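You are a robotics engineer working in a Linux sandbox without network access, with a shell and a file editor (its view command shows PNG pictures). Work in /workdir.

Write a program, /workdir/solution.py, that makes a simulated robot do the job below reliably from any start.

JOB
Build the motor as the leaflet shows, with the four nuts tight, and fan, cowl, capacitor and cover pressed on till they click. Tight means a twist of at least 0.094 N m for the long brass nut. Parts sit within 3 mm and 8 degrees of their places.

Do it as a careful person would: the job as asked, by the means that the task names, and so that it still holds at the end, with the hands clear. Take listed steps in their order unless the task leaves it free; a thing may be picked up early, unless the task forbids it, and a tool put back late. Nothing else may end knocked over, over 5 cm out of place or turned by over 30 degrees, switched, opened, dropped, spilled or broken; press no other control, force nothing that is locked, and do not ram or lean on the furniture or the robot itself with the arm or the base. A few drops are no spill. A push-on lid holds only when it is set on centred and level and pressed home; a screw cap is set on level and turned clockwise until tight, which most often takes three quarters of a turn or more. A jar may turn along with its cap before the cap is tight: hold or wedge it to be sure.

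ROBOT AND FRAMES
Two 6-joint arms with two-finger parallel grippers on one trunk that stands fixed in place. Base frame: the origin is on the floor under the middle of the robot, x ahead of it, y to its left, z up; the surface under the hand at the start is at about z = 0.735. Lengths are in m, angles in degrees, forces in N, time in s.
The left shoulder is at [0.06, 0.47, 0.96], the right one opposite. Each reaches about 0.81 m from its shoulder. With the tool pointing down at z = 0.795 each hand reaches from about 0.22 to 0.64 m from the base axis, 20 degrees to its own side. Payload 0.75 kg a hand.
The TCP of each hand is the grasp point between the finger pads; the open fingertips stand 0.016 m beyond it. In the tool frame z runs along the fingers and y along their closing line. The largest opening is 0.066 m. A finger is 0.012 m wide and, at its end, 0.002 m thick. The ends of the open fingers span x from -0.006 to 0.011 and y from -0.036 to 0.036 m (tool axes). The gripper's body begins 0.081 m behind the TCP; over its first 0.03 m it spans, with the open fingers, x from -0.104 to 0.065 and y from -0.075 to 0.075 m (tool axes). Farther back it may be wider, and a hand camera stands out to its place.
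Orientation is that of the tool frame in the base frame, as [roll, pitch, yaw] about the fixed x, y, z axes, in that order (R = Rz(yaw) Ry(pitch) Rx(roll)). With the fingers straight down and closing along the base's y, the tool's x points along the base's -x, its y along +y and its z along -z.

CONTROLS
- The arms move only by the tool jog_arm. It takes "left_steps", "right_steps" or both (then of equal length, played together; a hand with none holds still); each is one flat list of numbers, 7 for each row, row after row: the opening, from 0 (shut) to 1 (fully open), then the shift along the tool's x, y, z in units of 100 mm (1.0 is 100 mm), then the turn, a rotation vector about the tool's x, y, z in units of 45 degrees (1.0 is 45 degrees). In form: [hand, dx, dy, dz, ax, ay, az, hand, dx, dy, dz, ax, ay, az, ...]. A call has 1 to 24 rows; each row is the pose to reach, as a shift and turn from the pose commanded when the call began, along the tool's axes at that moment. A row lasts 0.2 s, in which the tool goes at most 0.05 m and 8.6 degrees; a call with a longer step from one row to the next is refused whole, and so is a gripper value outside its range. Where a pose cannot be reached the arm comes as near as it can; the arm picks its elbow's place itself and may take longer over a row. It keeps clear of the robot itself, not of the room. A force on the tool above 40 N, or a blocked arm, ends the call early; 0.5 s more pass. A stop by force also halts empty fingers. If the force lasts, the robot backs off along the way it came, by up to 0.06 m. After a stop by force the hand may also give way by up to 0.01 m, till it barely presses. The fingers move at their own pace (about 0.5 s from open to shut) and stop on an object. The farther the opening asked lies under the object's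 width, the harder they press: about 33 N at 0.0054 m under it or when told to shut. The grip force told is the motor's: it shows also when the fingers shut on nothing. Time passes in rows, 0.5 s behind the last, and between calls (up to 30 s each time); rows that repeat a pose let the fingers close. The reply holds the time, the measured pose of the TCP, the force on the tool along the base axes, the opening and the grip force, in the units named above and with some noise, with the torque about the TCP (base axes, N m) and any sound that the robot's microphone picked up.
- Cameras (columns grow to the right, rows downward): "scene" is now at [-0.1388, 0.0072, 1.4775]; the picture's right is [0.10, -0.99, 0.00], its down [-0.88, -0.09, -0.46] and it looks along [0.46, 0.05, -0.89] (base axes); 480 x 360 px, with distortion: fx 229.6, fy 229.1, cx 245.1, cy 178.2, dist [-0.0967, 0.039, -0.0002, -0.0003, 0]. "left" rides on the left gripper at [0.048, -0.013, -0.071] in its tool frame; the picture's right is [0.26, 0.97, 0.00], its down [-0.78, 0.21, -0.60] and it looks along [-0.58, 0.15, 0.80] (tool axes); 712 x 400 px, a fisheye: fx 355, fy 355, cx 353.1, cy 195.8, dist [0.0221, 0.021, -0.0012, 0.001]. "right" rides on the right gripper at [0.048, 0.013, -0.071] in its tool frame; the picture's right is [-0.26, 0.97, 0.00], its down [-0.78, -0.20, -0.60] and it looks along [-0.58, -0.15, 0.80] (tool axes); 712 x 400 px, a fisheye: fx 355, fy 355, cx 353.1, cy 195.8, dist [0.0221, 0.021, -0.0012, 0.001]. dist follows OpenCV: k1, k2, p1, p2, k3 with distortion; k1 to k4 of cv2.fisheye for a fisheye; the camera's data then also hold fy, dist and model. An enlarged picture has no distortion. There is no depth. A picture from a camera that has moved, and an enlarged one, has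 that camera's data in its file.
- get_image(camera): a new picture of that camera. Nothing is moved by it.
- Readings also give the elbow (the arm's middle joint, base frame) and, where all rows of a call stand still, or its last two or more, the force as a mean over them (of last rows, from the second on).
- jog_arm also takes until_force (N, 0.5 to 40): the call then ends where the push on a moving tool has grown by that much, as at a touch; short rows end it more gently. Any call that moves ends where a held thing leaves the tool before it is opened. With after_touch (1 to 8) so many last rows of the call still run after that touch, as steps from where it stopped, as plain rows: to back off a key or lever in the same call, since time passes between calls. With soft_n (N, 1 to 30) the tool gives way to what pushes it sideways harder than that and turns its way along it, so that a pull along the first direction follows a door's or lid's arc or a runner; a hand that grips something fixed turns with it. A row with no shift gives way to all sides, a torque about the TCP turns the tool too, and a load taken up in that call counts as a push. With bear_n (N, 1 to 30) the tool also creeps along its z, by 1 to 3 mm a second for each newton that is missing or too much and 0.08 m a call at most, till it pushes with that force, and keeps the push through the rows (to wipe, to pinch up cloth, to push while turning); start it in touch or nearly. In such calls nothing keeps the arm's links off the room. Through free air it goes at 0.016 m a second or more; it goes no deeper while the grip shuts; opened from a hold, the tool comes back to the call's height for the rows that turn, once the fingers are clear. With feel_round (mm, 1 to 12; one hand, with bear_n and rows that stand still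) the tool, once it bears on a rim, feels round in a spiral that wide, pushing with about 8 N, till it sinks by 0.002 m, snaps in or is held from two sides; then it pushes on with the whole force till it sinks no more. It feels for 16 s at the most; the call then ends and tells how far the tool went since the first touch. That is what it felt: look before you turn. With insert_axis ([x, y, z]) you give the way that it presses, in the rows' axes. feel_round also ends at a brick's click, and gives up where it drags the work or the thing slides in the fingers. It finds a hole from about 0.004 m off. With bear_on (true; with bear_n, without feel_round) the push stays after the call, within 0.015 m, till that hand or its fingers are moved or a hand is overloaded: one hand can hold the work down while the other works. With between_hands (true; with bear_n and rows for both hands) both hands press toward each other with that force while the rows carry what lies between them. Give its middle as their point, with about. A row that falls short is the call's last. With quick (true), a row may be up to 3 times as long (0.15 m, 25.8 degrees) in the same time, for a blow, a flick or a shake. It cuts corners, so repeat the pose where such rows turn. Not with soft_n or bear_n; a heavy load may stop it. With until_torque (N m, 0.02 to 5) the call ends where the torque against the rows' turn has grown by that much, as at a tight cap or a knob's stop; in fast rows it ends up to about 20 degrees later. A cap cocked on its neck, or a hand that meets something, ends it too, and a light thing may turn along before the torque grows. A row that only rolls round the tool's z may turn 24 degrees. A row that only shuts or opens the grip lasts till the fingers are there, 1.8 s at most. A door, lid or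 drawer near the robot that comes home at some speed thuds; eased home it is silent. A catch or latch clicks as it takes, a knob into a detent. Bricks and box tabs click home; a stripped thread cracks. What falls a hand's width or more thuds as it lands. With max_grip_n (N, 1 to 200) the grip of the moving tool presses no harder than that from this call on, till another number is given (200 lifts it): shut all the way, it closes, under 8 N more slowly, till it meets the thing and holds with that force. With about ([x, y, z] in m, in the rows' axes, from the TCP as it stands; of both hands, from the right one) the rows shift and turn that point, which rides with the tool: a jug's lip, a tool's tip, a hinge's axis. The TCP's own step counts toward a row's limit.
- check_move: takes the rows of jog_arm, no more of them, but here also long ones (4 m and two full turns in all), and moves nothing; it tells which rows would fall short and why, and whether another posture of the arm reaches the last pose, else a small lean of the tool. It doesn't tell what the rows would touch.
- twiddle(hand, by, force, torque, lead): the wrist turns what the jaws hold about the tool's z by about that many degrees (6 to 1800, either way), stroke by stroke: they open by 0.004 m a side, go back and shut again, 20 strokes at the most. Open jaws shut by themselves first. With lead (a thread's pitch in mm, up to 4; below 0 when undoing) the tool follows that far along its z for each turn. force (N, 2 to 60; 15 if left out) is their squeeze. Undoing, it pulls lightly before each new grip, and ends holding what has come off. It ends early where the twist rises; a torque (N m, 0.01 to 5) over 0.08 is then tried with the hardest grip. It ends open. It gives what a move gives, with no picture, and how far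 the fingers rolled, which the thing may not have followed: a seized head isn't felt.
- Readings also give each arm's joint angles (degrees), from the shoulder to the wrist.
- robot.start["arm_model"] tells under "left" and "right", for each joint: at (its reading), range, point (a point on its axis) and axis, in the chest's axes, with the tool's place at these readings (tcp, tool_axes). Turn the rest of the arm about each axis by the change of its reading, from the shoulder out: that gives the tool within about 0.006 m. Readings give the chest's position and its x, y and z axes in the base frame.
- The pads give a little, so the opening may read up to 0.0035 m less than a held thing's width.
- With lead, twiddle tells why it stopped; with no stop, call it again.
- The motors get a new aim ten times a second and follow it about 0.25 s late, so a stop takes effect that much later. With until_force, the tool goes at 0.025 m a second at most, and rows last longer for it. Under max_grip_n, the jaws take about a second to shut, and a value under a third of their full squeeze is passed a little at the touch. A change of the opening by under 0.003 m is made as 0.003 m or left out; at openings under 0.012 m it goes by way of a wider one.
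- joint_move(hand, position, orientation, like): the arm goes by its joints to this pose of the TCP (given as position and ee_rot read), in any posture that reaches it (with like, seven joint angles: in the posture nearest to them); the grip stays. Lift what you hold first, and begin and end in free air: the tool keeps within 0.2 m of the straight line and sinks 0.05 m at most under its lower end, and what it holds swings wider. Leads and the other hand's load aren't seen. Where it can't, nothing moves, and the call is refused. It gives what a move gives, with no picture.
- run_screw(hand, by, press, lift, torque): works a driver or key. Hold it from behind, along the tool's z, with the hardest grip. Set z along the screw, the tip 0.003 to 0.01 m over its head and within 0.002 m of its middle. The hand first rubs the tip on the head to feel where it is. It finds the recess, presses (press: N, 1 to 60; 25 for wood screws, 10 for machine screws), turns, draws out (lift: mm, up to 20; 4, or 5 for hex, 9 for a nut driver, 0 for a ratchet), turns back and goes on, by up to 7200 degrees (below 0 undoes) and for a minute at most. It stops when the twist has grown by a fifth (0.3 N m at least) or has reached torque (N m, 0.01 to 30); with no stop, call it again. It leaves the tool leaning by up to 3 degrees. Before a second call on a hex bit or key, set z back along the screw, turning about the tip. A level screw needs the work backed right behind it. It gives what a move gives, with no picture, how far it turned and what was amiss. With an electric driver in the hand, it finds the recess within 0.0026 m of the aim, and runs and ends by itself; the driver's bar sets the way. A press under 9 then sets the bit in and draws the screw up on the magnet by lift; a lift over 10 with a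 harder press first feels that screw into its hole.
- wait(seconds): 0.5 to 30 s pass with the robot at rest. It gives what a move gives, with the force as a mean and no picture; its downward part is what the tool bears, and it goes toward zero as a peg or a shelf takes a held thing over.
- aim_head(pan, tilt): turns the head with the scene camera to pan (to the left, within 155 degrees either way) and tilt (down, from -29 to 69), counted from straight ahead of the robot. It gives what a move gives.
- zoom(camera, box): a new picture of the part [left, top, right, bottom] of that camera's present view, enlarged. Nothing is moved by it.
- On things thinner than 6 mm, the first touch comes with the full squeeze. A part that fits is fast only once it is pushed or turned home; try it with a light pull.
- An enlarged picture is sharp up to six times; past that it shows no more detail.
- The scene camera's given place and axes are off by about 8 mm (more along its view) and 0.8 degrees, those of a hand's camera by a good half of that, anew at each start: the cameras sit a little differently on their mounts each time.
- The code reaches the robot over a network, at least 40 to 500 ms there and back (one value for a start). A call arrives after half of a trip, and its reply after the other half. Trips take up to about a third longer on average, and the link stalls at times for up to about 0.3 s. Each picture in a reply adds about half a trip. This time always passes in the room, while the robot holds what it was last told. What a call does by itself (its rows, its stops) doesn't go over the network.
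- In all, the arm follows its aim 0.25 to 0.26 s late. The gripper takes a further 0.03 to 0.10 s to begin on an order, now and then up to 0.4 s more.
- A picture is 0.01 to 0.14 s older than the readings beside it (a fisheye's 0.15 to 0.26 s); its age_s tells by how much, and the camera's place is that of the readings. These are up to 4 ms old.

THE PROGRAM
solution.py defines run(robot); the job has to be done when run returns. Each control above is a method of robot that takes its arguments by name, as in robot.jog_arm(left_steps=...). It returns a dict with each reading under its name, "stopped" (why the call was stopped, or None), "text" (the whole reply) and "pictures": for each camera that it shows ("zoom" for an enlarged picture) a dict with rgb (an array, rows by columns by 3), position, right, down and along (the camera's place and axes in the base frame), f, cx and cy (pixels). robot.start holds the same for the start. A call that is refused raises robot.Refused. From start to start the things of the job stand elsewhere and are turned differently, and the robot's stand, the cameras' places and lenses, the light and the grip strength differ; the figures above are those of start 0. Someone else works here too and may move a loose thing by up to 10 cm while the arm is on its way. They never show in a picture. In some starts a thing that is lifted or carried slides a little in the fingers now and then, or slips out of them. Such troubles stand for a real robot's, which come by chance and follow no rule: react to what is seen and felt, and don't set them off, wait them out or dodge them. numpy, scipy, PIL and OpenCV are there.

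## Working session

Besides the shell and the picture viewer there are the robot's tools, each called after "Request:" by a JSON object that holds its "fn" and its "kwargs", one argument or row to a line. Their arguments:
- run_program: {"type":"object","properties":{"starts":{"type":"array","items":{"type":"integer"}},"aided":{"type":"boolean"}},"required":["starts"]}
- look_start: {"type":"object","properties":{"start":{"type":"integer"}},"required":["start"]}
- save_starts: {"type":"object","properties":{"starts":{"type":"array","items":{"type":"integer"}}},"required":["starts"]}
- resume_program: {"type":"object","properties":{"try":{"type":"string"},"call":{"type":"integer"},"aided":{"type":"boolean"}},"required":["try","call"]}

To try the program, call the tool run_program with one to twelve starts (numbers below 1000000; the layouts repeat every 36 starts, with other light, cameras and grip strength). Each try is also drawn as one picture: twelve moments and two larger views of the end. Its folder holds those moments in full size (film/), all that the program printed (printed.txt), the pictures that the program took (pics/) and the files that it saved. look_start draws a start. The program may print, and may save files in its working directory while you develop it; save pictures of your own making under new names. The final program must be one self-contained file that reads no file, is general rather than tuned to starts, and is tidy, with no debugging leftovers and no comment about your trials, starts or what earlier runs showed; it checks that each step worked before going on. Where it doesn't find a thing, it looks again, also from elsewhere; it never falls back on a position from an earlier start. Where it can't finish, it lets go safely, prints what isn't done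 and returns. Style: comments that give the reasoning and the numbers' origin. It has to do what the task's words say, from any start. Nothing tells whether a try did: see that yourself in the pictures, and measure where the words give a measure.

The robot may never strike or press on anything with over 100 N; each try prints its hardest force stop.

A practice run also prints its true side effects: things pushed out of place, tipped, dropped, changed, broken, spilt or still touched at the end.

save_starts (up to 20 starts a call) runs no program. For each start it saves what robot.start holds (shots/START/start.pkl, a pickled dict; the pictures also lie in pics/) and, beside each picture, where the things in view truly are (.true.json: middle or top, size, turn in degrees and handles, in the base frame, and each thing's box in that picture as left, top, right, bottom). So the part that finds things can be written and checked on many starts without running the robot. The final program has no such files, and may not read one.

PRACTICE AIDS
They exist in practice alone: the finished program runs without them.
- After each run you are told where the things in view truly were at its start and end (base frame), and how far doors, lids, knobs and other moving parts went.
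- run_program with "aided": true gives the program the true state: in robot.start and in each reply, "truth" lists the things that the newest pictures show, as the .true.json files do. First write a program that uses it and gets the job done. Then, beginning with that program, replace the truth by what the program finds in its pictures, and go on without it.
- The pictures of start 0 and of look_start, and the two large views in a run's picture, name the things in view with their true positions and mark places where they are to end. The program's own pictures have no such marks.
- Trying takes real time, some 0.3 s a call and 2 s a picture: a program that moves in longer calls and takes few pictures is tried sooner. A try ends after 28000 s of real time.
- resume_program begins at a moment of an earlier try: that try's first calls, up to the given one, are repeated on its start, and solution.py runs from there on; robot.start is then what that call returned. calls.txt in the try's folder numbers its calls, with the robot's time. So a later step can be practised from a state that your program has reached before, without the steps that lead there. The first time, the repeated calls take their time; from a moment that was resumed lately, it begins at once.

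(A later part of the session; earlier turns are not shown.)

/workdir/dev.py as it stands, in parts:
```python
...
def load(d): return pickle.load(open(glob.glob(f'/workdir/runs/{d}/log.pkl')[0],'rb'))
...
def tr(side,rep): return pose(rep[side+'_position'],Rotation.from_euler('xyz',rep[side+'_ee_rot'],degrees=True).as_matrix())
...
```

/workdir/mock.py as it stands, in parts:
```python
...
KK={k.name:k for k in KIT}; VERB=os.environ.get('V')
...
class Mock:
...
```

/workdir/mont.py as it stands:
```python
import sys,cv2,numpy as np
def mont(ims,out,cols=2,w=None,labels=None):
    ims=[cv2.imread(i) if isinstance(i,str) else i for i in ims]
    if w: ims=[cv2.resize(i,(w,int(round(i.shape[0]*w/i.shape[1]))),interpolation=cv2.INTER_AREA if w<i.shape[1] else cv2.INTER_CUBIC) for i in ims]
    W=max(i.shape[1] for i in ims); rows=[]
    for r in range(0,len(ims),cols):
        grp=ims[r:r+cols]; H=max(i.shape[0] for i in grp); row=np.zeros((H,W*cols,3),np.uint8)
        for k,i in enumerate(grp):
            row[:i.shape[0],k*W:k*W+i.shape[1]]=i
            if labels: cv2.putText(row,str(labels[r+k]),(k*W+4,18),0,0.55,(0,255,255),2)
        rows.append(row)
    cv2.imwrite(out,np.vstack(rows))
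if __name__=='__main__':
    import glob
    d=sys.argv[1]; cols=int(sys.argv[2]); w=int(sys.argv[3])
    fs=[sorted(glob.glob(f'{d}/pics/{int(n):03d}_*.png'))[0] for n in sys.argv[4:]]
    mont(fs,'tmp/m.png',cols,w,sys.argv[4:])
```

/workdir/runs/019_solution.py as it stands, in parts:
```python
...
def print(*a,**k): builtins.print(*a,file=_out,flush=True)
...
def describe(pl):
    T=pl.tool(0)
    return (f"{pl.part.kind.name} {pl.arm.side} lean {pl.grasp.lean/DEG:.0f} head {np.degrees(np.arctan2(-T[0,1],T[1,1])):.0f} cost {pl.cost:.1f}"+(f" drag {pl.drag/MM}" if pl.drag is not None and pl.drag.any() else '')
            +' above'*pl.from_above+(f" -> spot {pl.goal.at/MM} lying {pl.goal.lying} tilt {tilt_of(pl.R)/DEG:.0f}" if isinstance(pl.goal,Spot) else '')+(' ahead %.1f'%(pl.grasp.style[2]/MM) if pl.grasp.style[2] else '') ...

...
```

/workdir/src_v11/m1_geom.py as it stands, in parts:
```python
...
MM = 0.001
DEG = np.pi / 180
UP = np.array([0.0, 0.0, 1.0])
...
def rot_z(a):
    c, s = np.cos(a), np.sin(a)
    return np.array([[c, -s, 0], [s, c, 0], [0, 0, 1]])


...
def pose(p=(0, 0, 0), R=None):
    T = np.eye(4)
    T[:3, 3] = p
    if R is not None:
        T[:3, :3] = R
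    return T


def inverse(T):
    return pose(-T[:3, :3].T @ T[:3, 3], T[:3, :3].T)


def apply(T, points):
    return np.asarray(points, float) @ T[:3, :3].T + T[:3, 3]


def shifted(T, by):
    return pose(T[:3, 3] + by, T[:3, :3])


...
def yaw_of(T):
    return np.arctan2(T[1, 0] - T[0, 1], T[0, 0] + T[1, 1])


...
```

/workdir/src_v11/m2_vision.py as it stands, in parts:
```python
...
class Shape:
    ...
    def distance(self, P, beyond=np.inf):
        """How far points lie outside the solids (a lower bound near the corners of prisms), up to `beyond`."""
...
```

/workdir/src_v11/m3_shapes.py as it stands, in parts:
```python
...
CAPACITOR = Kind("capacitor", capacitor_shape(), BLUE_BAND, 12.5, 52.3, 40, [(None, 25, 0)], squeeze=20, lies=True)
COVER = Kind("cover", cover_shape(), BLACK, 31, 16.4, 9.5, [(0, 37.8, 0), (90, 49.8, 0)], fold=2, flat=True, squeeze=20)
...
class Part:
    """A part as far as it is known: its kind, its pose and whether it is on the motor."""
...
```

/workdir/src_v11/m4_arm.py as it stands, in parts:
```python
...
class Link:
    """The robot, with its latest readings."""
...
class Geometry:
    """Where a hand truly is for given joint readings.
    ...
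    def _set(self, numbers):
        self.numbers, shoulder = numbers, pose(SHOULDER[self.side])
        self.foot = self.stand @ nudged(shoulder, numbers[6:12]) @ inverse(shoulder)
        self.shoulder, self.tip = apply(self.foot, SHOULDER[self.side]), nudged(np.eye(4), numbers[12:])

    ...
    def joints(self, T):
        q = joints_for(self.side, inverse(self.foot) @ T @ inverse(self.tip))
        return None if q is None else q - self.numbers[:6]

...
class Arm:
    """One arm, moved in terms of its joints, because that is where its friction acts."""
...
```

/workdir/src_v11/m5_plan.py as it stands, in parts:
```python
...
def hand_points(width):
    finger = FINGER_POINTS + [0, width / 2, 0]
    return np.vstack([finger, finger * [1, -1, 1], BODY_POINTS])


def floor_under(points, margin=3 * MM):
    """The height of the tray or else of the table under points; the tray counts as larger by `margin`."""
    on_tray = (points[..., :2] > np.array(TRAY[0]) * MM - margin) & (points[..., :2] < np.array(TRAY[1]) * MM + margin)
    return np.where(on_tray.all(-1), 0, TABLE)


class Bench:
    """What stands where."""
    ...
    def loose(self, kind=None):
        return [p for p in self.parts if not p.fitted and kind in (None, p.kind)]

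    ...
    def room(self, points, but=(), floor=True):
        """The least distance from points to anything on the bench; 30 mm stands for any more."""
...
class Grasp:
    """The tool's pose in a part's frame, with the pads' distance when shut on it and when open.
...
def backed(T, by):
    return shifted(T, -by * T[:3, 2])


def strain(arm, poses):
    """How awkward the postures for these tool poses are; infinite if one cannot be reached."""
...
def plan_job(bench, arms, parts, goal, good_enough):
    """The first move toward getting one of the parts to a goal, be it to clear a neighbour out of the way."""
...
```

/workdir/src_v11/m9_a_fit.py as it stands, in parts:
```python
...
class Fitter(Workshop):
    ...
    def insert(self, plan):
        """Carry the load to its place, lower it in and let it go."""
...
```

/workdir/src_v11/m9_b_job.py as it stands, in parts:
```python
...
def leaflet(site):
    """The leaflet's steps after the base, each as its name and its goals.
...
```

View /workdir/tmp/m.png

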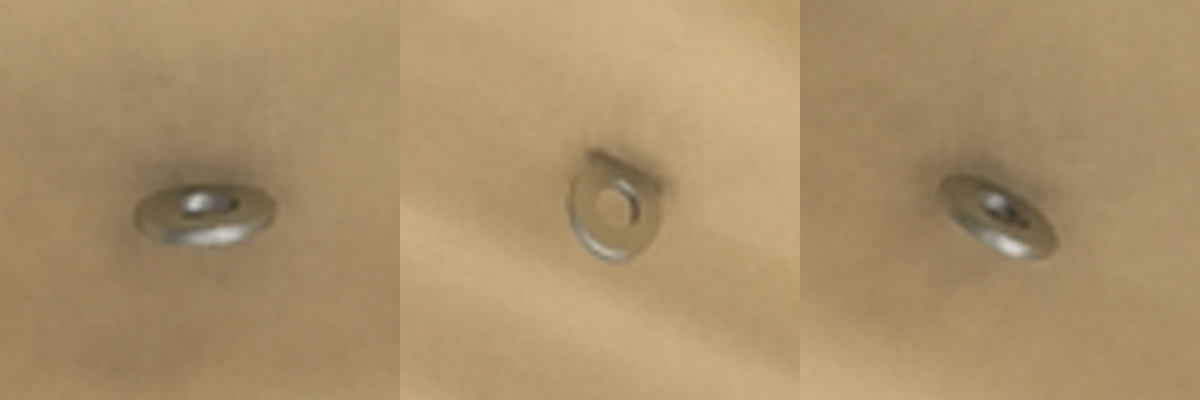

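```bash
cd /workdir; cat src/m2_vision.py | sed -n 130,295p; for s in 50 78 68; do grep -B1 -A1 "in the" runs/025_start$s/printed.txt; done
```

```text
        self.given = pose(picture["position"], Rotation.from_matrix(
            np.array([picture["right"], picture["down"], picture["along"]]).T).as_matrix())
        self.camera, self.blockers = self.given, []
        # The square root evens out the grain between dark and bright parts.
        self.tone = np.sqrt(self.rgb.astype(np.float32) + 4)
        self._smooth = {}

    def smooth(self, sigma):
        if sigma not in self._smooth:
            self._smooth[sigma] = cv2.GaussianBlur(self.tone, (0, 0), sigma)
        return self._smooth[sigma]

    def project(self, points):
        X = apply(inverse(self.camera), np.atleast_2d(points))
        if self.model == "fisheye":
            r = np.maximum(np.hypot(X[:, 0], X[:, 1]), 1e-12)
            angle = np.arctan2(r, X[:, 2])
            xy = X[:, :2] * (angle * np.polyval([*self.dist[::-1], 1], angle ** 2) / r)[:, None]
        else:
            xy = X[:, :2] / np.maximum(X[:, 2:], 1e-4)
            if self.model:  # the head camera's tangential terms are under a tenth of a pixel
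                xy = xy * np.polyval([self.dist[1], self.dist[0], 1], (xy ** 2).sum(1))[:, None]
        return xy * self.focal + self.centre

    def rays(self, pixels):
        """The lines of sight through pixels; the distortion is undone by iteration."""
        xy = (np.atleast_2d(pixels) - self.centre) / self.focal
        seen = np.maximum(np.linalg.norm(xy, axis=1), 1e-12)
        r = seen
        if self.model:
            terms = [*self.dist[::-1], 1] if self.model == "fisheye" else [self.dist[1], self.dist[0], 1]
            for _ in range(8):
                r = seen / np.polyval(terms, r * r)
        angle = r if self.model == "fisheye" else np.arctan(r)
        return np.c_[xy * (np.sin(angle) / seen)[:, None], np.cos(angle)] @ self.camera[:3, :3].T

    def on_level(self, pixels, z):
        """The points at the height z that show at these pixels."""
        eye, rays = self.camera[:3, 3], self.rays(pixels)
        return eye + rays * ((z - eye[2]) / np.minimum(rays[:, 2], -1e-3))[:, None]

    def pixels_per_metre(self, point):
        X = apply(inverse(self.camera), point)
        return self.focal[0] / (np.linalg.norm(X) if self.model == "fisheye" else max(X[2], 0.02))

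    def contains(self, pixels):
        """Which pixels lie far enough inside the picture for an edge to be measured there."""
        height, width = self.rgb.shape[:2]
        return ((pixels >= 3) & (pixels <= [width - 4, height - 4])).all(-1)

    def blocked(self, points, skin=-1.0 * MM):
        hidden = np.zeros(len(points), bool)
        for shape, T in self.blockers:
            back = inverse(T)
            hidden |= shape.hides(apply(back, points), apply(back, self.camera[:3, 3]), skin)
        return hidden

    def outline(self, shape, T):
        """The visible edge points of a shape at T: in space, in the picture, and the normals there."""
        eye = apply(inverse(T), self.camera[:3, 3])
        P, tangent = shape.outline(eye)
        seen = ~shape.hides(P, eye, 0.1 * MM)
        P, tangent = apply(T, P[seen]), tangent[seen] @ T[:3, :3].T
        uv = self.project(P)
        seen = self.contains(uv) & ~self.blocked(P)
        P, uv = P[seen], uv[seen]
        along = unit(self.project(P + 1e-4 * tangent[seen]) - uv)
        return P, uv, np.c_[along[:, 1], -along[:, 0]]

    def edges_near(self, uv, normal, reach):
        """For each point, the offset along its normal (pixels) and the strength of the likeliest edge."""
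        steps = np.arange(-reach - 1.5, reach + 1.6, 0.5)
        across = np.c_[-normal[:, 1], normal[:, 0]]
        profile = sum(sample(self.smooth(0.9), (uv + k * across)[:, None] + steps[:, None] * normal[:, None])
                      for k in (-1.5, 0, 1.5)) / 3
        slope, steps = np.linalg.norm(profile[:, 2:] - profile[:, :-2], axis=2), steps[1:-1]
        middle = slope[:, 1:-1]
        merit = np.where((middle >= slope[:, :-2]) & (middle > slope[:, 2:]),
                         np.sqrt(middle) * np.exp(-(steps[1:-1] / reach) ** 2), 0)
        i, j = np.arange(len(uv)), merit.argmax(1) + 1
        a, b, c = slope[i, j - 1], slope[i, j], slope[i, j + 1]
        offset = steps[j] + 0.25 * np.clip((a - c) / np.minimum(a - 2 * b + c, -1e-6), -1, 1)
        return offset, b * (merit.max(1) > 0)

    def edge_fit(self, uv, normal, sigma):
        """0 to 1 for each point: is there an edge that runs the expected way?"""
        key = ("slopes", sigma)
        if key not in self._smooth:
            gx, gy = (cv2.Sobel(self.smooth(sigma), cv2.CV_32F, k, 1 - k, scale=sigma / 8) for k in (1, 0))
            xx, xy, yy = (gx * gx).sum(2), (gx * gy).sum(2), (gy * gy).sum(2)
            # Doubled angle, as light-to-dark and dark-to-light count alike; 0.2 is a faint but real edge.
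            self._smooth[key] = np.dstack([xx - yy, 2 * xy]) / (xx + yy + 0.2 ** 2)[..., None]
        doubled = np.stack([normal[..., 0] ** 2 - normal[..., 1] ** 2, 2 * normal[..., 0] * normal[..., 1]], -1)
        agree = (sample(self._smooth[key], uv, cv2.BORDER_CONSTANT) * doubled).sum(-1)
        return np.maximum(agree, 0) ** 2


def sample(image, pixels, border=cv2.BORDER_REPLICATE):
    """Bilinear samples at an array of pixel positions of two or three dimensions."""
    grid = np.asarray(pixels, np.float32)
    out = cv2.remap(image, grid if grid.ndim == 3 else grid[None], None, cv2.INTER_LINEAR, borderMode=border)
    return out if grid.ndim == 3 else out[0]


# ---------------------------------------------------------------- fitting models to pictures

def seek(view, shape, guesses, radius, grain, level=True):
    """Slide each guessed pose over the picture, `radius` metres at most; return the best pose and its score.

    The pose found keeps its height if `level`, else its distance from the camera.
    """
    best = (guesses[0], 0.0)
    for T in guesses:
        P, uv, normal = view.outline(shape, T)
        if len(P) < 12:
            continue
        keep = slice(None, None, 1 + len(P) // 250)
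        middle = P.mean(0)
        scale = view.pixels_per_metre(middle)
        step = float(np.clip(round(grain * scale), 1, 6))
        ticks = np.arange(-int(radius * scale / step), int(radius * scale / step) + 1) * step
        shifts = np.array([s for s in itertools.product(ticks, ticks) if np.hypot(*s) <= radius * scale])
        scores = np.concatenate([view.edge_fit(uv[keep] + part[:, None], normal[keep], step).mean(1)
                                 for part in np.array_split(shifts, 1 + len(shifts) // 4000)])
        if scores.max() > best[1]:
            pixel, eye = view.project(middle) + shifts[scores.argmax()], view.camera[:3, 3]
            there = (view.on_level(pixel, middle[2]) if level
                     else eye + view.rays(pixel) * np.linalg.norm(middle - eye))[0]
            best = (shifted(T, there - middle), scores.max())
    return best


def fit(items, T, spread, reaches, prior=None):
    """Refine a pose on the edges of (view, shape) pairs.

    `spread` gives the standard deviations of shift and turn about `prior` (or T); `reaches` how far
    (metres) edges are sought in each round. Returns the pose and the share of edge points that agree.
    """
    prior = T if prior is None else prior
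    stiff = np.diag(1 / np.square(spread))
    agree = 0.0
    for reach in reaches:
        rows, misses, trust, slack = [], [], [], []
        for view, shape in items:
            P, uv, normal = view.outline(shape, T)
            if len(P) < 6:
                continue
            scale = view.pixels_per_metre(P.mean(0))
            offset, strength = view.edges_near(uv, normal, max(reach * scale, 2.0))
            pull = np.column_stack([((view.project(P + d) - uv) * normal).sum(1) / 1e-4 for d in 1e-4 * np.eye(3)])
            rows.append(np.c_[pull, np.cross(P - T[:3, 3], pull)] / scale)
            misses.append(offset / scale)
            trust.append(np.clip((strength - 0.1) / 0.4, 0, 1))
            slack.append(np.full(len(P), max(reach / 3, 0.6 / scale)))
        if not rows:
            return T, 0.0
        J, miss, trust, slack = (np.concatenate(x) for x in (rows, misses, trust, slack))
        step = np.zeros(6)
        for _ in range(4):
            weight = trust / (1 + ((miss - J @ step) / slack) ** 2) ** 2
            # Neighbouring points share the model's errors: all together count as 40 points good to 0.15 mm.
            weight = weight * min(1, 40 / max(weight.sum(), 1e-9)) / np.maximum(0.15 * MM, slack / 3) ** 2
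            step = np.linalg.solve(J.T * weight @ J + stiff, J.T @ (weight * miss) - stiff @ difference(T, prior))
        T = nudged(T, step)
        agree = np.mean((np.abs(miss - J @ step) < 1.5 * slack) & (trust > 0.2))
    return T, agree
  836 s: washers fitted
 2194 s: something is in the left hand's way
 2282 s: nuts fitted
  171 s: wave spring fitted
  247 s: the bearing has shifted in the fingers
  276 s: something is in the left hand's way
  329 s: the fingers missed the bearing
--
 2751 s: slinger ring fitted
 2841 s: the fan has shifted in the fingers
 2893 s: fan fitted
 2415 s: fan fitted
 2432 s: something is in the right hand's way
 2533 s: cowl fitted
```

```bash
cd /workdir; cat mock.py | head -80; cat devlog.py; python3 - <<'E'
import json,glob,os,numpy as np,cv2
from mont import mont
fs=sorted(glob.glob('runs/025_start54/pics/*.json'), key=lambda f:int(os.path.basename(f).split('_')[0]))
P=np.array([0.449,-0.008,0.885]); ims=[];lab=[]
for f in fs:
    n=int(os.path.basename(f).split('_')[0])
    if n<345: continue
    j=json.load(open(f)); d=P-np.array(j['position']); z=d@j['along']
    u=j['cx']+j['f']*(d@j['right'])/z; v=j['cy']+j['f']*(d@j['down'])/z
    im=cv2.imread(f[:-4]+'png'); h=int(j['f']*0.07/max(z,.01))
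    if z>0 and h*.3<u<im.shape[1]-h*.3 and h*.3<v<im.shape[0]-h*.3:
        im=cv2.copyMakeBorder(im,h,h,h,h,0); ims.append(cv2.resize(im[int(v):int(v)+2*h,int(u):int(u)+2*h],(300,300),interpolation=cv2.INTER_CUBIC)); lab.append(f'{n} {h}')
k=np.argsort([-int(l.split()[1]) for l in lab])[:10]
mont([ims[i] for i in k],'tmp/m.png',5,None,[lab[i] for i in k])
E
```

```text
"""python3 mock.py LAYOUT...: the whole job against an ideal kinematic robot with perfect sight (checks flow and planning only)"""
from dev import *
import builtins,traceback,io,os
src=open('devlog.py').read(); exec(src[src.index('def describe'):])
KK={k.name:k for k in KIT}; VERB=os.environ.get('V')
log0=load2('017_start0')[0]; START=log0[0][2]
class Mock:
    class Refused(Exception): pass
    def __init__(s,M,L):
        s.M=M; s.t=0; s.calls=0; s.pics=0; s.cmd={k:rest_joints(k) for k in SHOULDER}; s.q=dict(s.cmd); s.w={k:.066 for k in SHOULDER}; s.block=0; s.fz=0; s.heard=None; s.arms={}; s.rise=0
        s.start=s.reply(); s.start['pictures']={k:{**p,'rgb':np.zeros((400,712,3),np.uint8)} for k,p in START['pictures'].items()}; s.minapart=(1,0)
    def note(s,*a,**k): pass
    def reply(s):
        r={'stopped':None,'text':'','time_s':s.t}
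        for k in SHOULDER:
            T=forward(k,s.q[k]); r.update({k+'_position':T[:3,3].tolist(),k+'_ee_rot':Rotation.from_matrix(T[:3,:3]).as_euler('xyz',degrees=True).tolist(),k+'_gripper_width':s.w[k],k+'_contact_force':[0,0,s.fz],k+'_ft_torque':[0,0,0],k+'_finger_force':0,k+'_joint angles':[0]*7})
        if s.heard: r['heard']=s.heard; s.heard=None
        s.calls+=1; s.t+=.3; return r
    def settle(s,k):
        a=s.arms.get(k); c=s.cmd[k]+(a.sag(s.q[k]) if a else 0); c=s.cmd[k]+(a.sag(c) if a else 0); s.q[k]=np.clip(s.q[k],c-Arm.PLAY,c+Arm.PLAY)
    def joint_move(s,hand,position,orientation,like): s.cmd[hand]=joints_for(hand,pose(position,Rotation.from_euler('xyz',orientation,degrees=True).as_matrix())); s.settle(hand); s.t+=2; return s.reply()
    def wait(s,seconds): s.t+=seconds; return s.reply()
    def jog_arm(s,**k):
        side='left' if 'left_steps' in k else 'right'; rows=np.reshape(k[side+'_steps'],(-1,7)); T0=forward(side,s.cmd[side]); assert len(rows)<=24; last=np.zeros(7)
        for r in rows:
            assert np.linalg.norm(r[1:4]-last[1:4])<=.5 and np.linalg.norm(rot_vector(rot(r[4:]*45*DEG)@rot(last[4:]*45*DEG).T))<8.6*DEG; last=r
            s.cmd[side]=joints_for(side,T0@nudged(np.eye(4),np.r_[r[1:4]*.1,r[4:]*45*DEG])); s.settle(side); w=max(r[0]*.066,s.block if r[0]==0 else 0); s.t+=.2+(.6 if abs(w-s.w[side])>.002 else 0); s.w[side]=w
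            if len(s.arms)==2: s.minapart=min(s.minapart,(apart(*[arm_balls(a,s.q[a.side]) for a in s.arms.values()]),s.t))
        if s.rise and 'max_grip_n' not in k and rows[-1][0]==0: s.w[side]+=.001
        s.t+=.5; return s.reply()
def job(n):
    seed,n=divmod(n,100); rng=np.random.default_rng(seed*100+n); M,L=pickle.load(open(f'tmp/lay{n}.pkl','rb')); R=Mock(M,L); G=vars(sys.modules['dev']); G['describe']=describe; out=[]
    G['print']=(builtins.print if VERB else lambda *a,**k: out.append(' '.join(map(str,a))))
    class H:
        def __init__(s,link): s.stand=pose(-M)
        def views(s): R.t+=3; return []
    def cal(arm,stand):
        arm.geometry=Geometry(arm.side,stand); R.arms[arm.side]=arm; R.t+=30
        if seed: arm.geometry._set(np.r_[rng.normal(0,1.8*DEG,6),np.zeros(12)])
        arm.eye=arm.given_eye=inverse(tr(arm.side,START))@arm.lens.given
    class S:
        def __init__(s,b,views): s.b=b
        def run(s,believed,enough):
            if not hasattr(s.b,'ever'): s.b.ever=[Part(KK[k],T) for k,T in L]; believed=s.b.ever
            s.b.parts+=[p for p in believed if p in s.b.ever]; return []
    class V:
        def __init__(s,arm): s.tool=arm.tool; s.camera=arm.tool@arm.eye; s.blockers=[]; R.pics+=1; R.t+=.5
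        def outline(s,*a): return [[0]*99]
    G.update(Head=H,calibrate=cal,Search=S,fit=lambda items,T,*a,**k:(T,.9),seek=lambda v,sh,g,*a,**k:(g[0],.9)); Arm.look=lambda s,*a: V(s)
    class Mech(MechanicReal):
        nz={}
        def grip(s,plan,T,way): R.block=plan.grasp.width-.7*MM; super().grip(plan,T,way)
        def let_go(s,plan): R.block=0; R.rise=0; super().let_go(plan)
        def stroke(s,plan,z,sinks,steps):
            g=plan.goal; R.block=12.2*MM; s.nz[g]=max(s.nz.get(g,127.7*MM)-LEAD,g.home); R.rise=s.nz[g]<=g.home; return super().stroke(plan,z,sinks,steps)
        def measure(s,part,views,doubt,guesses):
            if not part.fitted: return part.pose,.9
            g=[g for _,gs in s.steps for g in gs if g.part is part][0]
            z=s.nz.get(g,127.7*MM) if g.kind is NUT else g.home+(2.4*MM+g.slack*(g.kind is not SPRING) if (g.clicks or seed>1) and not getattr(g,'tamped',0) else 0)
            return g.pose(z,guesses[0][:3,:3]),.9
        def watch(s,arm,part,poses):
            super().watch(arm,part,poses)
            if len(s.eyes)<2: G['print']('no watcher',part.kind.name,arm.side)
        def tamp(s,g,w,f): g.tamped=1; R.click=g.clicks; super().tamp(g,w,f); R.click=0
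    def bear(s,point,force):
        R.fz=force; R.heard='snap' if force>17 and getattr(R,'click',0) else None; s.drive([s.aim]*4)
    Arm.bear=bear; G['Mechanic']=Mech
    def leaf(site): Mech.steps=leafletReal(site); return list(Mech.steps)
    G['leaflet']=leaf; t0=time.time()
    try: run(R)
    except Exception: out.append(traceback.format_exc())
    builtins.print('==',seed,n,M[:2],'sim %.0f s, calls %d, pics %d, cpu %.0f, arms apart %.0f at %.0f'%(R.t,R.calls,R.pics,time.time()-t0,R.minapart[0]/MM,R.minapart[1]))
    last=''
    for l in out:
        w=l.split(); key=' '.join(w[2:]) if w[0] in('plan','touch') else ''
        if w[0] in('plan','touch','carry'):
            if (float(w[w.index('cost')+1])>8 or 'spot' in l) and key!=last: builtins.print(l)
            last=key
        elif not l.startswith(' ') and w[0] not in('nut',) and 'missing []' not in l: builtins.print(l[:1500])
MechanicReal,leafletReal=Mechanic,leaflet
import pickle, time, traceback, os, base64, zlib
np.set_printoptions(precision=2, suppress=True, linewidth=200)
def d6(d): return f"{d[:3]*1000} {np.degrees(d[3:])}"
class Log:
    def __init__(s, robot): s.r=robot; s.log=[('start',{},robot.start)]; s.start=robot.start; s.Refused=robot.Refused; s.notes=[]; s.truth={}
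    def __getattr__(s, n):
        def f(**k):
            t0=time.time(); rep=getattr(s.r,n)(**k); keep=dict(rep); keep['real']=time.time()-t0
            if rep.get('pictures'): keep['pictures']={c:{a:b for a,b in p.items() if a!='rgb'} for c,p in rep['pictures'].items()}
            s.log.append((n,k,keep)); return rep
        return f
    def note(s, tag, **k): s.notes.append((len(s.log)-1,tag,k))
    def save(s): pickle.dump((s.log,s.notes),open('log.pkl','wb'))
def _globals_by_id(): return {id(v):k for k,v in globals().items() if isinstance(v,(Kind,Shape,Goal,type)) or callable(v)}
def freeze(obj):
    import io; names=_globals_by_id()
    class P(pickle.Pickler):
        def persistent_id(s,o):
            if isinstance(o,Log): return ('robot',)
            if isinstance(o,(Kind,Shape)) and id(o) in names: return ('g',names[id(o)])
            if isinstance(o,type) and o.__module__==Kind.__module__: return ('g',o.__name__)
            if isinstance(o,np.ndarray) and o.ndim==3 and o.size>50000: return ('z',o.shape,str(o.dtype))
            if isinstance(o,dict) and 'truth' in o: return ('d',pickle.dumps({k:v for k,v in o.items() if k not in('truth','pictures')}))
        def reducer_override(s,o):
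            if type(o).__module__==Kind.__module__ and not isinstance(o,type): return (object.__new__,(type(o),),o.__dict__)
            return NotImplemented
    b=io.BytesIO(); P(b,2).dump(obj); return base64.b64encode(zlib.compress(b.getvalue())).decode()
def thaw(text,robot):
    import io
    class U(pickle.Unpickler):
        def persistent_load(s,p): return robot if p[0]=='robot' else globals()[p[1]] if p[0]=='g' else np.zeros(p[1],p[2]) if p[0]=='z' else pickle.loads(p[1])
    return U(io.BytesIO(zlib.decompress(base64.b64decode(text)))).load()
def checkpoint(robot,name,obj):
    robot.wait(seconds=0.5); robot.note('checkpoint',name=name,state=freeze(obj)); robot.save()
def run(robot):
    t0=time.time(); c0=time.process_time(); robot=Log(robot)
    try: main(robot)
    except Exception: print(traceback.format_exc()); say(traceback.format_exc()[-300:])
    robot.save(); say('calls',len(robot.log),'real %.0f cpu %.0f'%(time.time()-t0,time.process_time()-c0))
import builtins
_out=open('out.txt','w')
def print(*a,**k): builtins.print(*a,file=_out,flush=True)
def say(*a): print(*a); builtins.print(*a)

def describe(pl):
    T=pl.tool(0)
    return (f"{pl.part.kind.name} {pl.arm.side} lean {pl.grasp.lean/DEG:.0f} head {np.degrees(np.arctan2(-T[0,1],T[1,1])):.0f} cost {pl.cost:.1f}"+(f" drag {pl.drag/MM}" if pl.drag is not None and pl.drag.any() else '')
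            +' above'*pl.from_above+(f" -> spot {pl.goal.at/MM} lying {pl.goal.lying} tilt {tilt_of(pl.R)/DEG:.0f}" if isinstance(pl.goal,Spot) else '')+(' ahead %.1f'%(pl.grasp.style[2]/MM) if pl.grasp.style[2] else ''))
```

View /workdir/tmp/m.png

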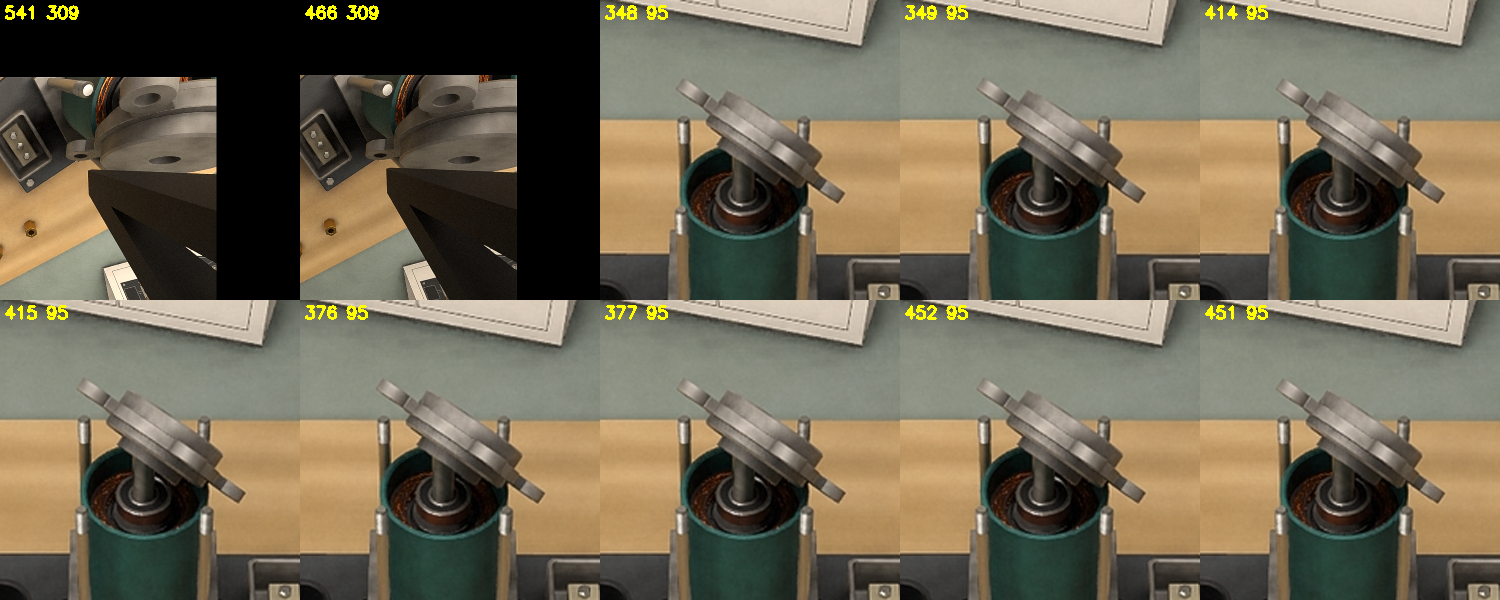

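```bash
cd /workdir; cat > tmp/cov.py <<'E'
import sys; sys.path.insert(0,'.')
from mock import *
def world(n,upto,seed=0):
    M,L=pickle.load(open(f'tmp/lay{n}.pkl','rb')); R=Mock(M,L); link=Link(R); rng=np.random.default_rng(seed)
    arms=[Arm(link,s) for s in ('left','right')]; stand=pose(-M); b=Bench(stand)
    for a in arms:
        a.geometry=Geometry(a.side,stand); a.eye=a.given_eye=inverse(tr(a.side,START))@a.lens.given
        if seed: a.geometry._set(np.r_[rng.normal(0,1.8*DEG,6),np.zeros(12)])
    b.parts=[Part(KK[k],T) for k,T in L]
    for name,goals in leaflet(b.base):
        if name==upto: return b,arms,goals[0]
        for g in goals:
            p=b.loose(g.kind)[0]; p.pose=g.pose(g.home); p.fitted=True
if __name__=='__main__':
  for seed in (0,1,2):
    b,arms,g=world(16,'cover',seed); t=time.time()
    pl=plan_job(b,arms,b.loose(g.kind),g,8); print(describe(pl),'%.0fs'%(time.time()-t))
    T=pl.pick; a=pl.arm
    for d in (0,.026,.045): print(d,a.geometry.joints(backed(T,d))/DEG, b.room(apply(backed(T,d),hand_points(pl.grasp.wide)),[pl.part],floor=False)/MM)
    print(T[:3,3]/MM,T[:3,2],T[:3,0],[(p.kind.name,p.middle/MM) for p in b.loose()])
E
python3 tmp/cov.py; sed -n 60,94p src/m4_arm.py; sed -n 60,137p src/m1_geom.py; sed -n '1365,1385p' runs/025_start52/calls.txt | tr '\n' ';'
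```

```text
        self.foot = self.stand @ nudged(shoulder, numbers[6:12]) @ inverse(shoulder)
        self.shoulder, self.tip = apply(self.foot, SHOULDER[self.side]), nudged(np.eye(4), numbers[12:])

    def tool(self, q):
        return self.foot @ forward(self.side, q + self.numbers[:6]) @ self.tip

    def joints(self, T):
        q = joints_for(self.side, inverse(self.foot) @ T @ inverse(self.tip))
        return None if q is None else q - self.numbers[:6]

    def add_fix(self, q, T):
        """Refit with one more observation: the tool was at T when the joints read q."""
        self.fixes.append((q, T))
        weight = np.ones(len(self.fixes))

        def misses(numbers):
            self._set(numbers)
            # A fix is good to about 0.2 mm and 0.06 degrees.
            return np.array([difference(self.tool(a), b) for a, b in self.fixes]) / np.repeat([0.2 * MM, 0.06 * DEG], 3)

        numbers = self.numbers
        for round_ in range(4):
            now = misses(numbers)
            if round_ > 1 and len(self.fixes) > 3:
                weight = 1 / (1 + (now ** 2).mean(1) / 4)
            J = np.stack([(misses(numbers + d) - now) / 1e-6 for d in 1e-6 * np.eye(18)], -1) * weight[:, None, None]
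            J, now = J.reshape(-1, 18), (now * weight[:, None]).ravel()
            numbers = numbers - np.linalg.solve(J.T @ J + np.diag(self.SPREAD ** -2),
                                                J.T @ now + numbers / self.SPREAD ** 2)
        self._set(numbers)


class Arm:
    """One arm, moved in terms of its joints, because that is where its friction acts."""

    T[:3, 3] = p
    if R is not None:
        T[:3, :3] = R
    return T


def inverse(T):
    return pose(-T[:3, :3].T @ T[:3, 3], T[:3, :3].T)


def apply(T, points):
    return np.asarray(points, float) @ T[:3, :3].T + T[:3, 3]


def shifted(T, by):
    return pose(T[:3, 3] + by, T[:3, :3])


def nudged(T, step):
    """T shifted by step[:3] and turned about its own origin by step[3:], both in the outer axes."""
    return pose(T[:3, 3] + step[:3], rot(step[3:]) @ T[:3, :3])


def difference(A, B):
    """The step that nudges B into A."""
    return np.r_[A[:3, 3] - B[:3, 3], rot_vector(A[:3, :3] @ B[:3, :3].T)]


def blend(A, B, share):
    return nudged(A, share * difference(B, A))


def tilt_of(T):
    return np.arccos(np.clip(T[2, 2], -1, 1))


def yaw_of(T):
    return np.arctan2(T[1, 0] - T[0, 1], T[0, 0] + T[1, 1])


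def tool_axes(heading, lean):
    """The tool leaning from straight down toward `heading`, its closing line level."""
    return rot_z(heading) @ rot_y(np.pi - lean)


# ---------------------------------------------------------------- the arm's kinematics
# Lengths as robot.start["arm_model"] gives them. The upper arm has a sideways offset, hence CRANK.

UPPER_ARM, FOREARM, WRIST_TO_TCP, CRANK = 0.30585, 0.300, 0.1997, 11.227 * DEG
SHOULDER = {"left": np.array([0.06, 0.47, 0.96]), "right": np.array([0.06, -0.47, 0.96])}


def forward(side, q):
    """The tool's pose for the joint angles q: waist, shoulder, elbow, forearm roll, wrist pitch and spin."""
    upper, fore = q[1] + CRANK, q[1] + q[2]
    wrist = SHOULDER[side] + rot_z(q[0]) @ [UPPER_ARM * np.sin(upper) + FOREARM * np.sin(fore), 0,
                                            UPPER_ARM * np.cos(upper) + FOREARM * np.cos(fore)]
    R = rot_z(q[0]) @ rot_y(fore) @ rot_z(q[3]) @ rot_y(q[4]) @ rot_z(q[5])
    return pose(wrist + WRIST_TO_TCP * R[:, 2], R)


def joints_for(side, T, beyond=0.0):
    """The elbow-up joint angles for a tool pose, or None where the arm is too short (by more than `beyond`)."""
    w = T[:3, 3] - WRIST_TO_TCP * T[:3, 2] - SHOULDER[side]
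    if np.linalg.norm(w) > UPPER_ARM + FOREARM + beyond:
        return None
    c = np.clip((w @ w - UPPER_ARM ** 2 - FOREARM ** 2) / (2 * UPPER_ARM * FOREARM), -1, 1)
    bend, waist = np.arccos(c), np.arctan2(w[1], w[0])
    upper = np.arctan2(np.hypot(w[0], w[1]), w[2]) - np.arctan2(FOREARM * np.sin(bend), UPPER_ARM + FOREARM * c)
    M = (rot_z(waist) @ rot_y(upper + bend)).T @ T[:3, :3]
    return np.array([waist, upper - CRANK, bend + CRANK, np.arctan2(M[1, 2], M[0, 2]),
                     np.arccos(np.clip(M[2, 2], -1, 1)), np.arctan2(M[2, 1], -M[2, 0])])


def jacobian(side, q):
    """The tool's shift and turn for each joint's turn."""
    T = forward(side, q)
    return np.column_stack([difference(forward(side, q + d), T) / 1e-5 for d in 1e-5 * np.eye(6)])
1365 2511.0 s jog_arm;1366 2514.4 s jog_arm;1367 2519.2 s jog_arm;1368 2520.0 s jog_arm;1369 2520.1 s zoom;1370 2520.3 s zoom;1371 2520.5 s zoom;1372 2520.7 s zoom;1373 2520.9 s zoom;1374 2521.1 s zoom;1375 2521.3 s zoom;1376 2521.5 s zoom;1377 2527.5 s jog_arm;1378 2527.6 s zoom;1379 2534.1 s jog_arm;1380 2536.5 s jog_arm;1381 2538.4 s jog_arm;1382 2538.5 s zoom;1383 2557.5 s jog_arm;1384 2563.4 s jog_arm;1385 2565.6 s jog_arm;Traceback (most recent call last):
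  File "/workdir/tmp/cov.py", line 17, in <module>
    pl=plan_job(b,arms,b.loose(g.kind),g,8); print(describe(pl),'%.0fs'%(time.time()-t))
                                                   ~~~~~~~~^^^^
  File "<string>", line 2, in describe
  File "/workdir/src/m5_plan.py", line 370, in tool
    return self.goal.pose(z, rot_z(-turn) @ self.R) @ self.grasp.tool
           ^^^^^^^^^^^^^^
AttributeError: 'NoneType' object has no attribute 'pose'
```

```bash
cd /workdir; cat > tmp/cov2.py <<'E'
import sys; sys.path.insert(0,'.'); sys.path.insert(0,'tmp')
from cov import *
for seed in (0,1,2):
    b,arms,g=world(16,'cover',seed); t=time.time()
    for dare in (0,3,6):
        b.daring=dare*MM; pl=plan_job(b,arms,b.loose(g.kind),g,8)
        if pl: break
    print(dare,describe(pl),'%.0fs'%(time.time()-t)); b.daring=0
    T=pl.pick; a=pl.arm
    for d in (0,.026,.045): print(d,a.geometry.joints(backed(T,d))/DEG, b.room(apply(backed(T,d),hand_points(pl.grasp.wide)),[pl.part],floor=False)/MM)
    print(T[:3,3]/MM,T[:3,2],T[:3,0],[(p.kind.name,p.middle/MM,yaw_of(p.pose)/DEG) for p in b.loose()])
E
python3 tmp/cov2.py; sed -n '1300,1364p' runs/025_start52/calls.txt | awk '{printf "%s %s %s; ",$1,$2,$4}'
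```

```text
3 capacitor right lean 25 head 60 cost 4.3 -> spot [-120.   60.] lying False tilt 0 13s
0 [26.86 58.54 45.94  1.27 50.66 -3.81] 30.0
0.026 [26.82 53.44 51.34  1.3  50.36 -3.87] 30.0
0.045 [26.78 50.03 54.54  1.31 50.57 -3.91] 30.0
[ 145.77 -115.96   55.93] [ 0.37  0.21 -0.91] [-0.78 -0.46 -0.42] [('cover', array([139.5 , -14.35,   8.11]), np.float64(122.2979122943859)), ('capacitor', array([ 148.85, -114.41,   26.06]), np.float64(-1.4475338601086015e-05))]
3 capacitor right lean 25 head 60 cost 4.4 -> spot [-120.   60.] lying False tilt 0 13s
0 [27.83 57.49 45.29  0.74 50.6  -4.79] 30.0
0.026 [27.78 52.39 50.69  0.77 50.31 -4.86] 30.0
0.045 [27.75 48.99 53.88  0.78 50.52 -4.89] 30.0
[ 145.77 -115.96   55.93] [ 0.37  0.21 -0.91] [-0.78 -0.46 -0.42] [('cover', array([139.5 , -14.35,   8.11]), np.float64(122.2979122943859)), ('capacitor', array([ 148.85, -114.41,   26.06]), np.float64(-1.4475338601086015e-05))]
3 cover right lean 32 head 90 cost 13.6 above 5s
0 [35.79 69.73 28.33 -1.26 45.61  4.47] -0.28488579577790746
0.026 [35.86 61.29 41.11 -1.49 41.28  4.83] -6.839073593262676
0.045 [35.92 56.52 47.49 -1.62 39.67  5.02] -6.395243730936233
[137.85 -15.35  27.2 ] [ 0.46  0.29 -0.84] [-0.71 -0.45 -0.54] [('cover', array([139.5 , -14.35,   8.11]), np.float64(122.2979122943859)), ('capacitor', array([ 148.85, -114.41,   26.06]), np.float64(-1.4475338601086015e-05))]
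1300 2367.6 jog_arm; 1301 2368.9 jog_arm; 1302 2370.3 jog_arm; 1303 2371.4 wait; 1304 2373.3 jog_arm; 1305 2373.4 zoom; 1306 2373.6 zoom; 1307 2376.6 jog_arm; 1308 2378.1 jog_arm; 1309 2378.2 zoom; 1310 2379.7 jog_arm; 1311 2382.5 jog_arm; 1312 2383.3 jog_arm; 1313 2385.0 jog_arm; 1314 2387.0 jog_arm; 1315 2388.3 jog_arm; 1316 2389.6 jog_arm; 1317 2391.3 jog_arm; 1318 2392.7 jog_arm; 1319 2394.2 jog_arm; 1320 2395.7 jog_arm; 1321 2397.5 jog_arm; 1322 2398.6 jog_arm; 1323 2406.4 jog_arm; 1324 2407.4 jog_arm; 1325 2409.3 jog_arm; 1326 2411.1 jog_arm; 1327 2411.3 zoom; 1328 2426.8 jog_arm; 1329 2432.0 jog_arm; 1330 2434.1 jog_arm; 1331 2436.1 jog_arm; 1332 2438.4 jog_arm; 1333 2440.0 jog_arm; 1334 2441.0 jog_arm; 1335 2442.6 jog_arm; 1336 2444.7 jog_arm; 1337 2445.8 jog_arm; 1338 2449.1 jog_arm; 1339 2453.8 jog_arm; 1340 2454.9 jog_arm; 1341 2455.0 zoom; 1342 2455.2 zoom; 1343 2455.4 zoom; 1344 2455.6 zoom; 1345 2455.8 zoom; 1346 2456.0 zoom; 1347 2456.2 zoom; 1348 2456.4 zoom; 1349 2462.5 jog_arm; 1350 2462.7 zoom; 1351 2468.2 jog_arm; 1352 2468.3 zoom; 1353 2486.3 jog_arm; 1354 2491.8 jog_arm; 1355 2493.9 jog_arm; 1356 2496.4 jog_arm; 1357 2498.7 jog_arm; 1358 2500.3 jog_arm; 1359 2501.2 jog_arm; 1360 2502.8 jog_arm; 1361 2505.0 jog_arm; 1362 2506.2 jog_arm; 1363 2507.9 jog_arm; 1364 2510.0 jog_arm; 
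```

```bash
cd /workdir; cat > tmp/cov3.py <<'E'
import sys; sys.path.insert(0,'.'); sys.path.insert(0,'tmp')
from cov import *
for upto in ('cover','stator'):
  b,arms,g=world(16,upto,0); p=b.loose(COVER)[0]; cap=b.loose(CAPACITOR)[0]; out=[]; a=arms[1]
  for hd,w,ah in COVER.holds:
   for k in (0,180):
    for tw in range(-30,31,5):
     for lean in range(0,76,5):
      gr=Grasp(COVER,(hd+k)*DEG,lean*DEG,w*MM,0,COVER.grip,pose(R=rot_z(tw*DEG))); T=p.pose@gr.twist@gr.tool; s=strain(a,[T])
      if s<np.inf:
        H=hand_points(gr.wide); P=apply(T,H); own=COVER.shape.distance(apply(gr.twist@gr.tool,H)).min()
        r=[min(b.room(apply(shifted(T,h*MM*UP),H),but,floor=False) for h in (0,15,30)) for but in ([p],[p,cap])]
        out.append((r[1],r[0],hd+k,tw,lean,s,a.geometry.joints(T)/DEG,(P[:,2]-floor_under(P)).min(),own))
  print(upto)
  for o in sorted(out,key=lambda o:-o[0])[:14]: print('room %.1f with cap %.1f hold %d twist %d lean %d strain %.1f'%(o[0]/MM,o[1]/MM,*o[2:6]),o[6],'floor %.1f own %.1f'%(o[7]/MM,o[8]/MM))
E
python3 tmp/cov3.py
```

```text
cover
room 9.2 with cap -6.9 hold 270 twist 30 lean 55 strain 1.3 [ 26.59  64.64  53.57  68.5   30.86 -87.82] floor 7.2 own 0.3
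room 9.1 with cap -0.5 hold 270 twist 30 lean 50 strain 1.1 [ 27.29  65.3   49.08  53.57  33.02 -72.95] floor 7.4 own 0.1
room 9.0 with cap 4.5 hold 270 twist 30 lean 45 strain 1.3 [ 28.04  66.94  42.92  40.55  37.63 -59.9 ] floor 7.5 own -0.0
room 6.6 with cap -11.6 hold 270 twist 30 lean 60 strain 1.8 [  25.94   64.71   56.83   83.51   31.07 -102.72] floor 1.7 own 0.4
room 3.3 with cap -11.0 hold 270 twist 25 lean 60 strain 2.5 [  27.33   62.86   60.87   90.52   25.58 -106.73] floor 1.7 own 1.1
room 3.1 with cap -2.8 hold 270 twist 25 lean 50 strain 1.0 [ 28.49  63.36  53.15  53.5   27.25 -69.76] floor 7.4 own 0.9
room 3.1 with cap -8.6 hold 270 twist 25 lean 55 strain 1.8 [ 27.89  62.75  57.59  71.89  24.98 -88.15] floor 7.2 own 1.1
room 3.1 with cap 1.0 hold 270 twist 25 lean 45 strain 0.9 [ 29.13  64.85  47.22  38.51  32.29 -54.74] floor 7.5 own 0.6
room 3.1 with cap 3.1 hold 270 twist 25 lean 40 strain 1.7 [ 29.79  67.64  39.01  27.5   39.8  -43.6 ] floor 7.7 own 0.4
room 1.1 with cap -11.3 hold 270 twist 30 lean 65 strain 2.4 [  25.35   65.41   59.03   96.72   33.22 -115.73] floor -7.1 own 0.4
room -0.7 with cap -11.6 hold 270 twist 25 lean 65 strain 3.0 [  26.83   63.57   63.13  105.95   28.51 -122.07] floor -7.1 own 1.0
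room -1.1 with cap -1.1 hold 270 twist -10 lean 35 strain 2.8 [ 37.19  69.1   33.92 -12.55  43.36  21.42] floor 7.9 own 4.0
room -1.4 with cap -1.4 hold 270 twist -10 lean 40 strain 0.7 [ 37.58  64.71  45.06 -18.63  32.39  27.63] floor 7.8 own 4.1
room -1.9 with cap -6.4 hold 270 twist 20 lean 55 strain 2.4 [ 29.29  61.33  60.66  75.31  19.27 -88.24] floor 7.3 own 1.7
stator
room 14.1 with cap 4.5 hold 270 twist 30 lean 45 strain 1.3 [ 28.04  66.94  42.92  40.55  37.63 -59.9 ] floor 7.5 own -0.0
room 13.0 with cap -0.5 hold 270 twist 30 lean 50 strain 1.1 [ 27.29  65.3   49.08  53.57  33.02 -72.95] floor 7.4 own 0.1
room 9.2 with cap 9.2 hold 270 twist 0 lean 35 strain 1.7 [35.24 67.68 36.79 -2.76 40.37  4.44] floor 7.9 own 6.0
room 8.2 with cap -2.8 hold 270 twist 25 lean 50 strain 1.0 [ 28.49  63.36  53.15  53.5   27.25 -69.76] floor 7.4 own 0.9
room 8.2 with cap 1.0 hold 270 twist 25 lean 45 strain 0.9 [ 29.13  64.85  47.22  38.51  32.29 -54.74] floor 7.5 own 0.6
room 8.2 with cap 7.7 hold 270 twist 25 lean 40 strain 1.7 [ 29.79  67.64  39.01  27.5   39.8  -43.6 ] floor 7.7 own 0.4
room 6.2 with cap -8.6 hold 270 twist 25 lean 55 strain 1.8 [ 27.89  62.75  57.59  71.89  24.98 -88.15] floor 7.2 own 1.1
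room 5.1 with cap -6.9 hold 270 twist 30 lean 55 strain 1.3 [ 26.59  64.64  53.57  68.5   30.86 -87.82] floor 7.2 own 0.3
room 4.6 with cap 4.6 hold 270 twist 5 lean 35 strain 1.7 [34.25 67.68 36.78  2.55 40.38 -4.51] floor 7.9 own 5.1
room 3.4 with cap 3.4 hold 270 twist -10 lean 35 strain 2.8 [ 37.19  69.1   33.92 -12.55  43.36  21.42] floor 7.9 own 4.0
room 2.4 with cap -11.0 hold 270 twist 25 lean 60 strain 2.5 [  27.33   62.86   60.87   90.52   25.58 -106.73] floor 1.7 own 1.1
room 1.8 with cap 1.8 hold 270 twist -5 lean 40 strain 0.5 [ 36.46  63.95  46.61 -11.96  30.11  17.35] floor 7.7 own 5.1
room 1.8 with cap -0.5 hold 270 twist 20 lean 45 strain 0.7 [ 30.29  63.32  50.4   34.74  27.57 -47.6 ] floor 7.5 own 1.9
room 1.7 with cap -5.3 hold 270 twist 20 lean 50 strain 1.4 [ 29.78  61.9   56.23  51.82  21.83 -64.73] floor 7.4 own 1.8
```

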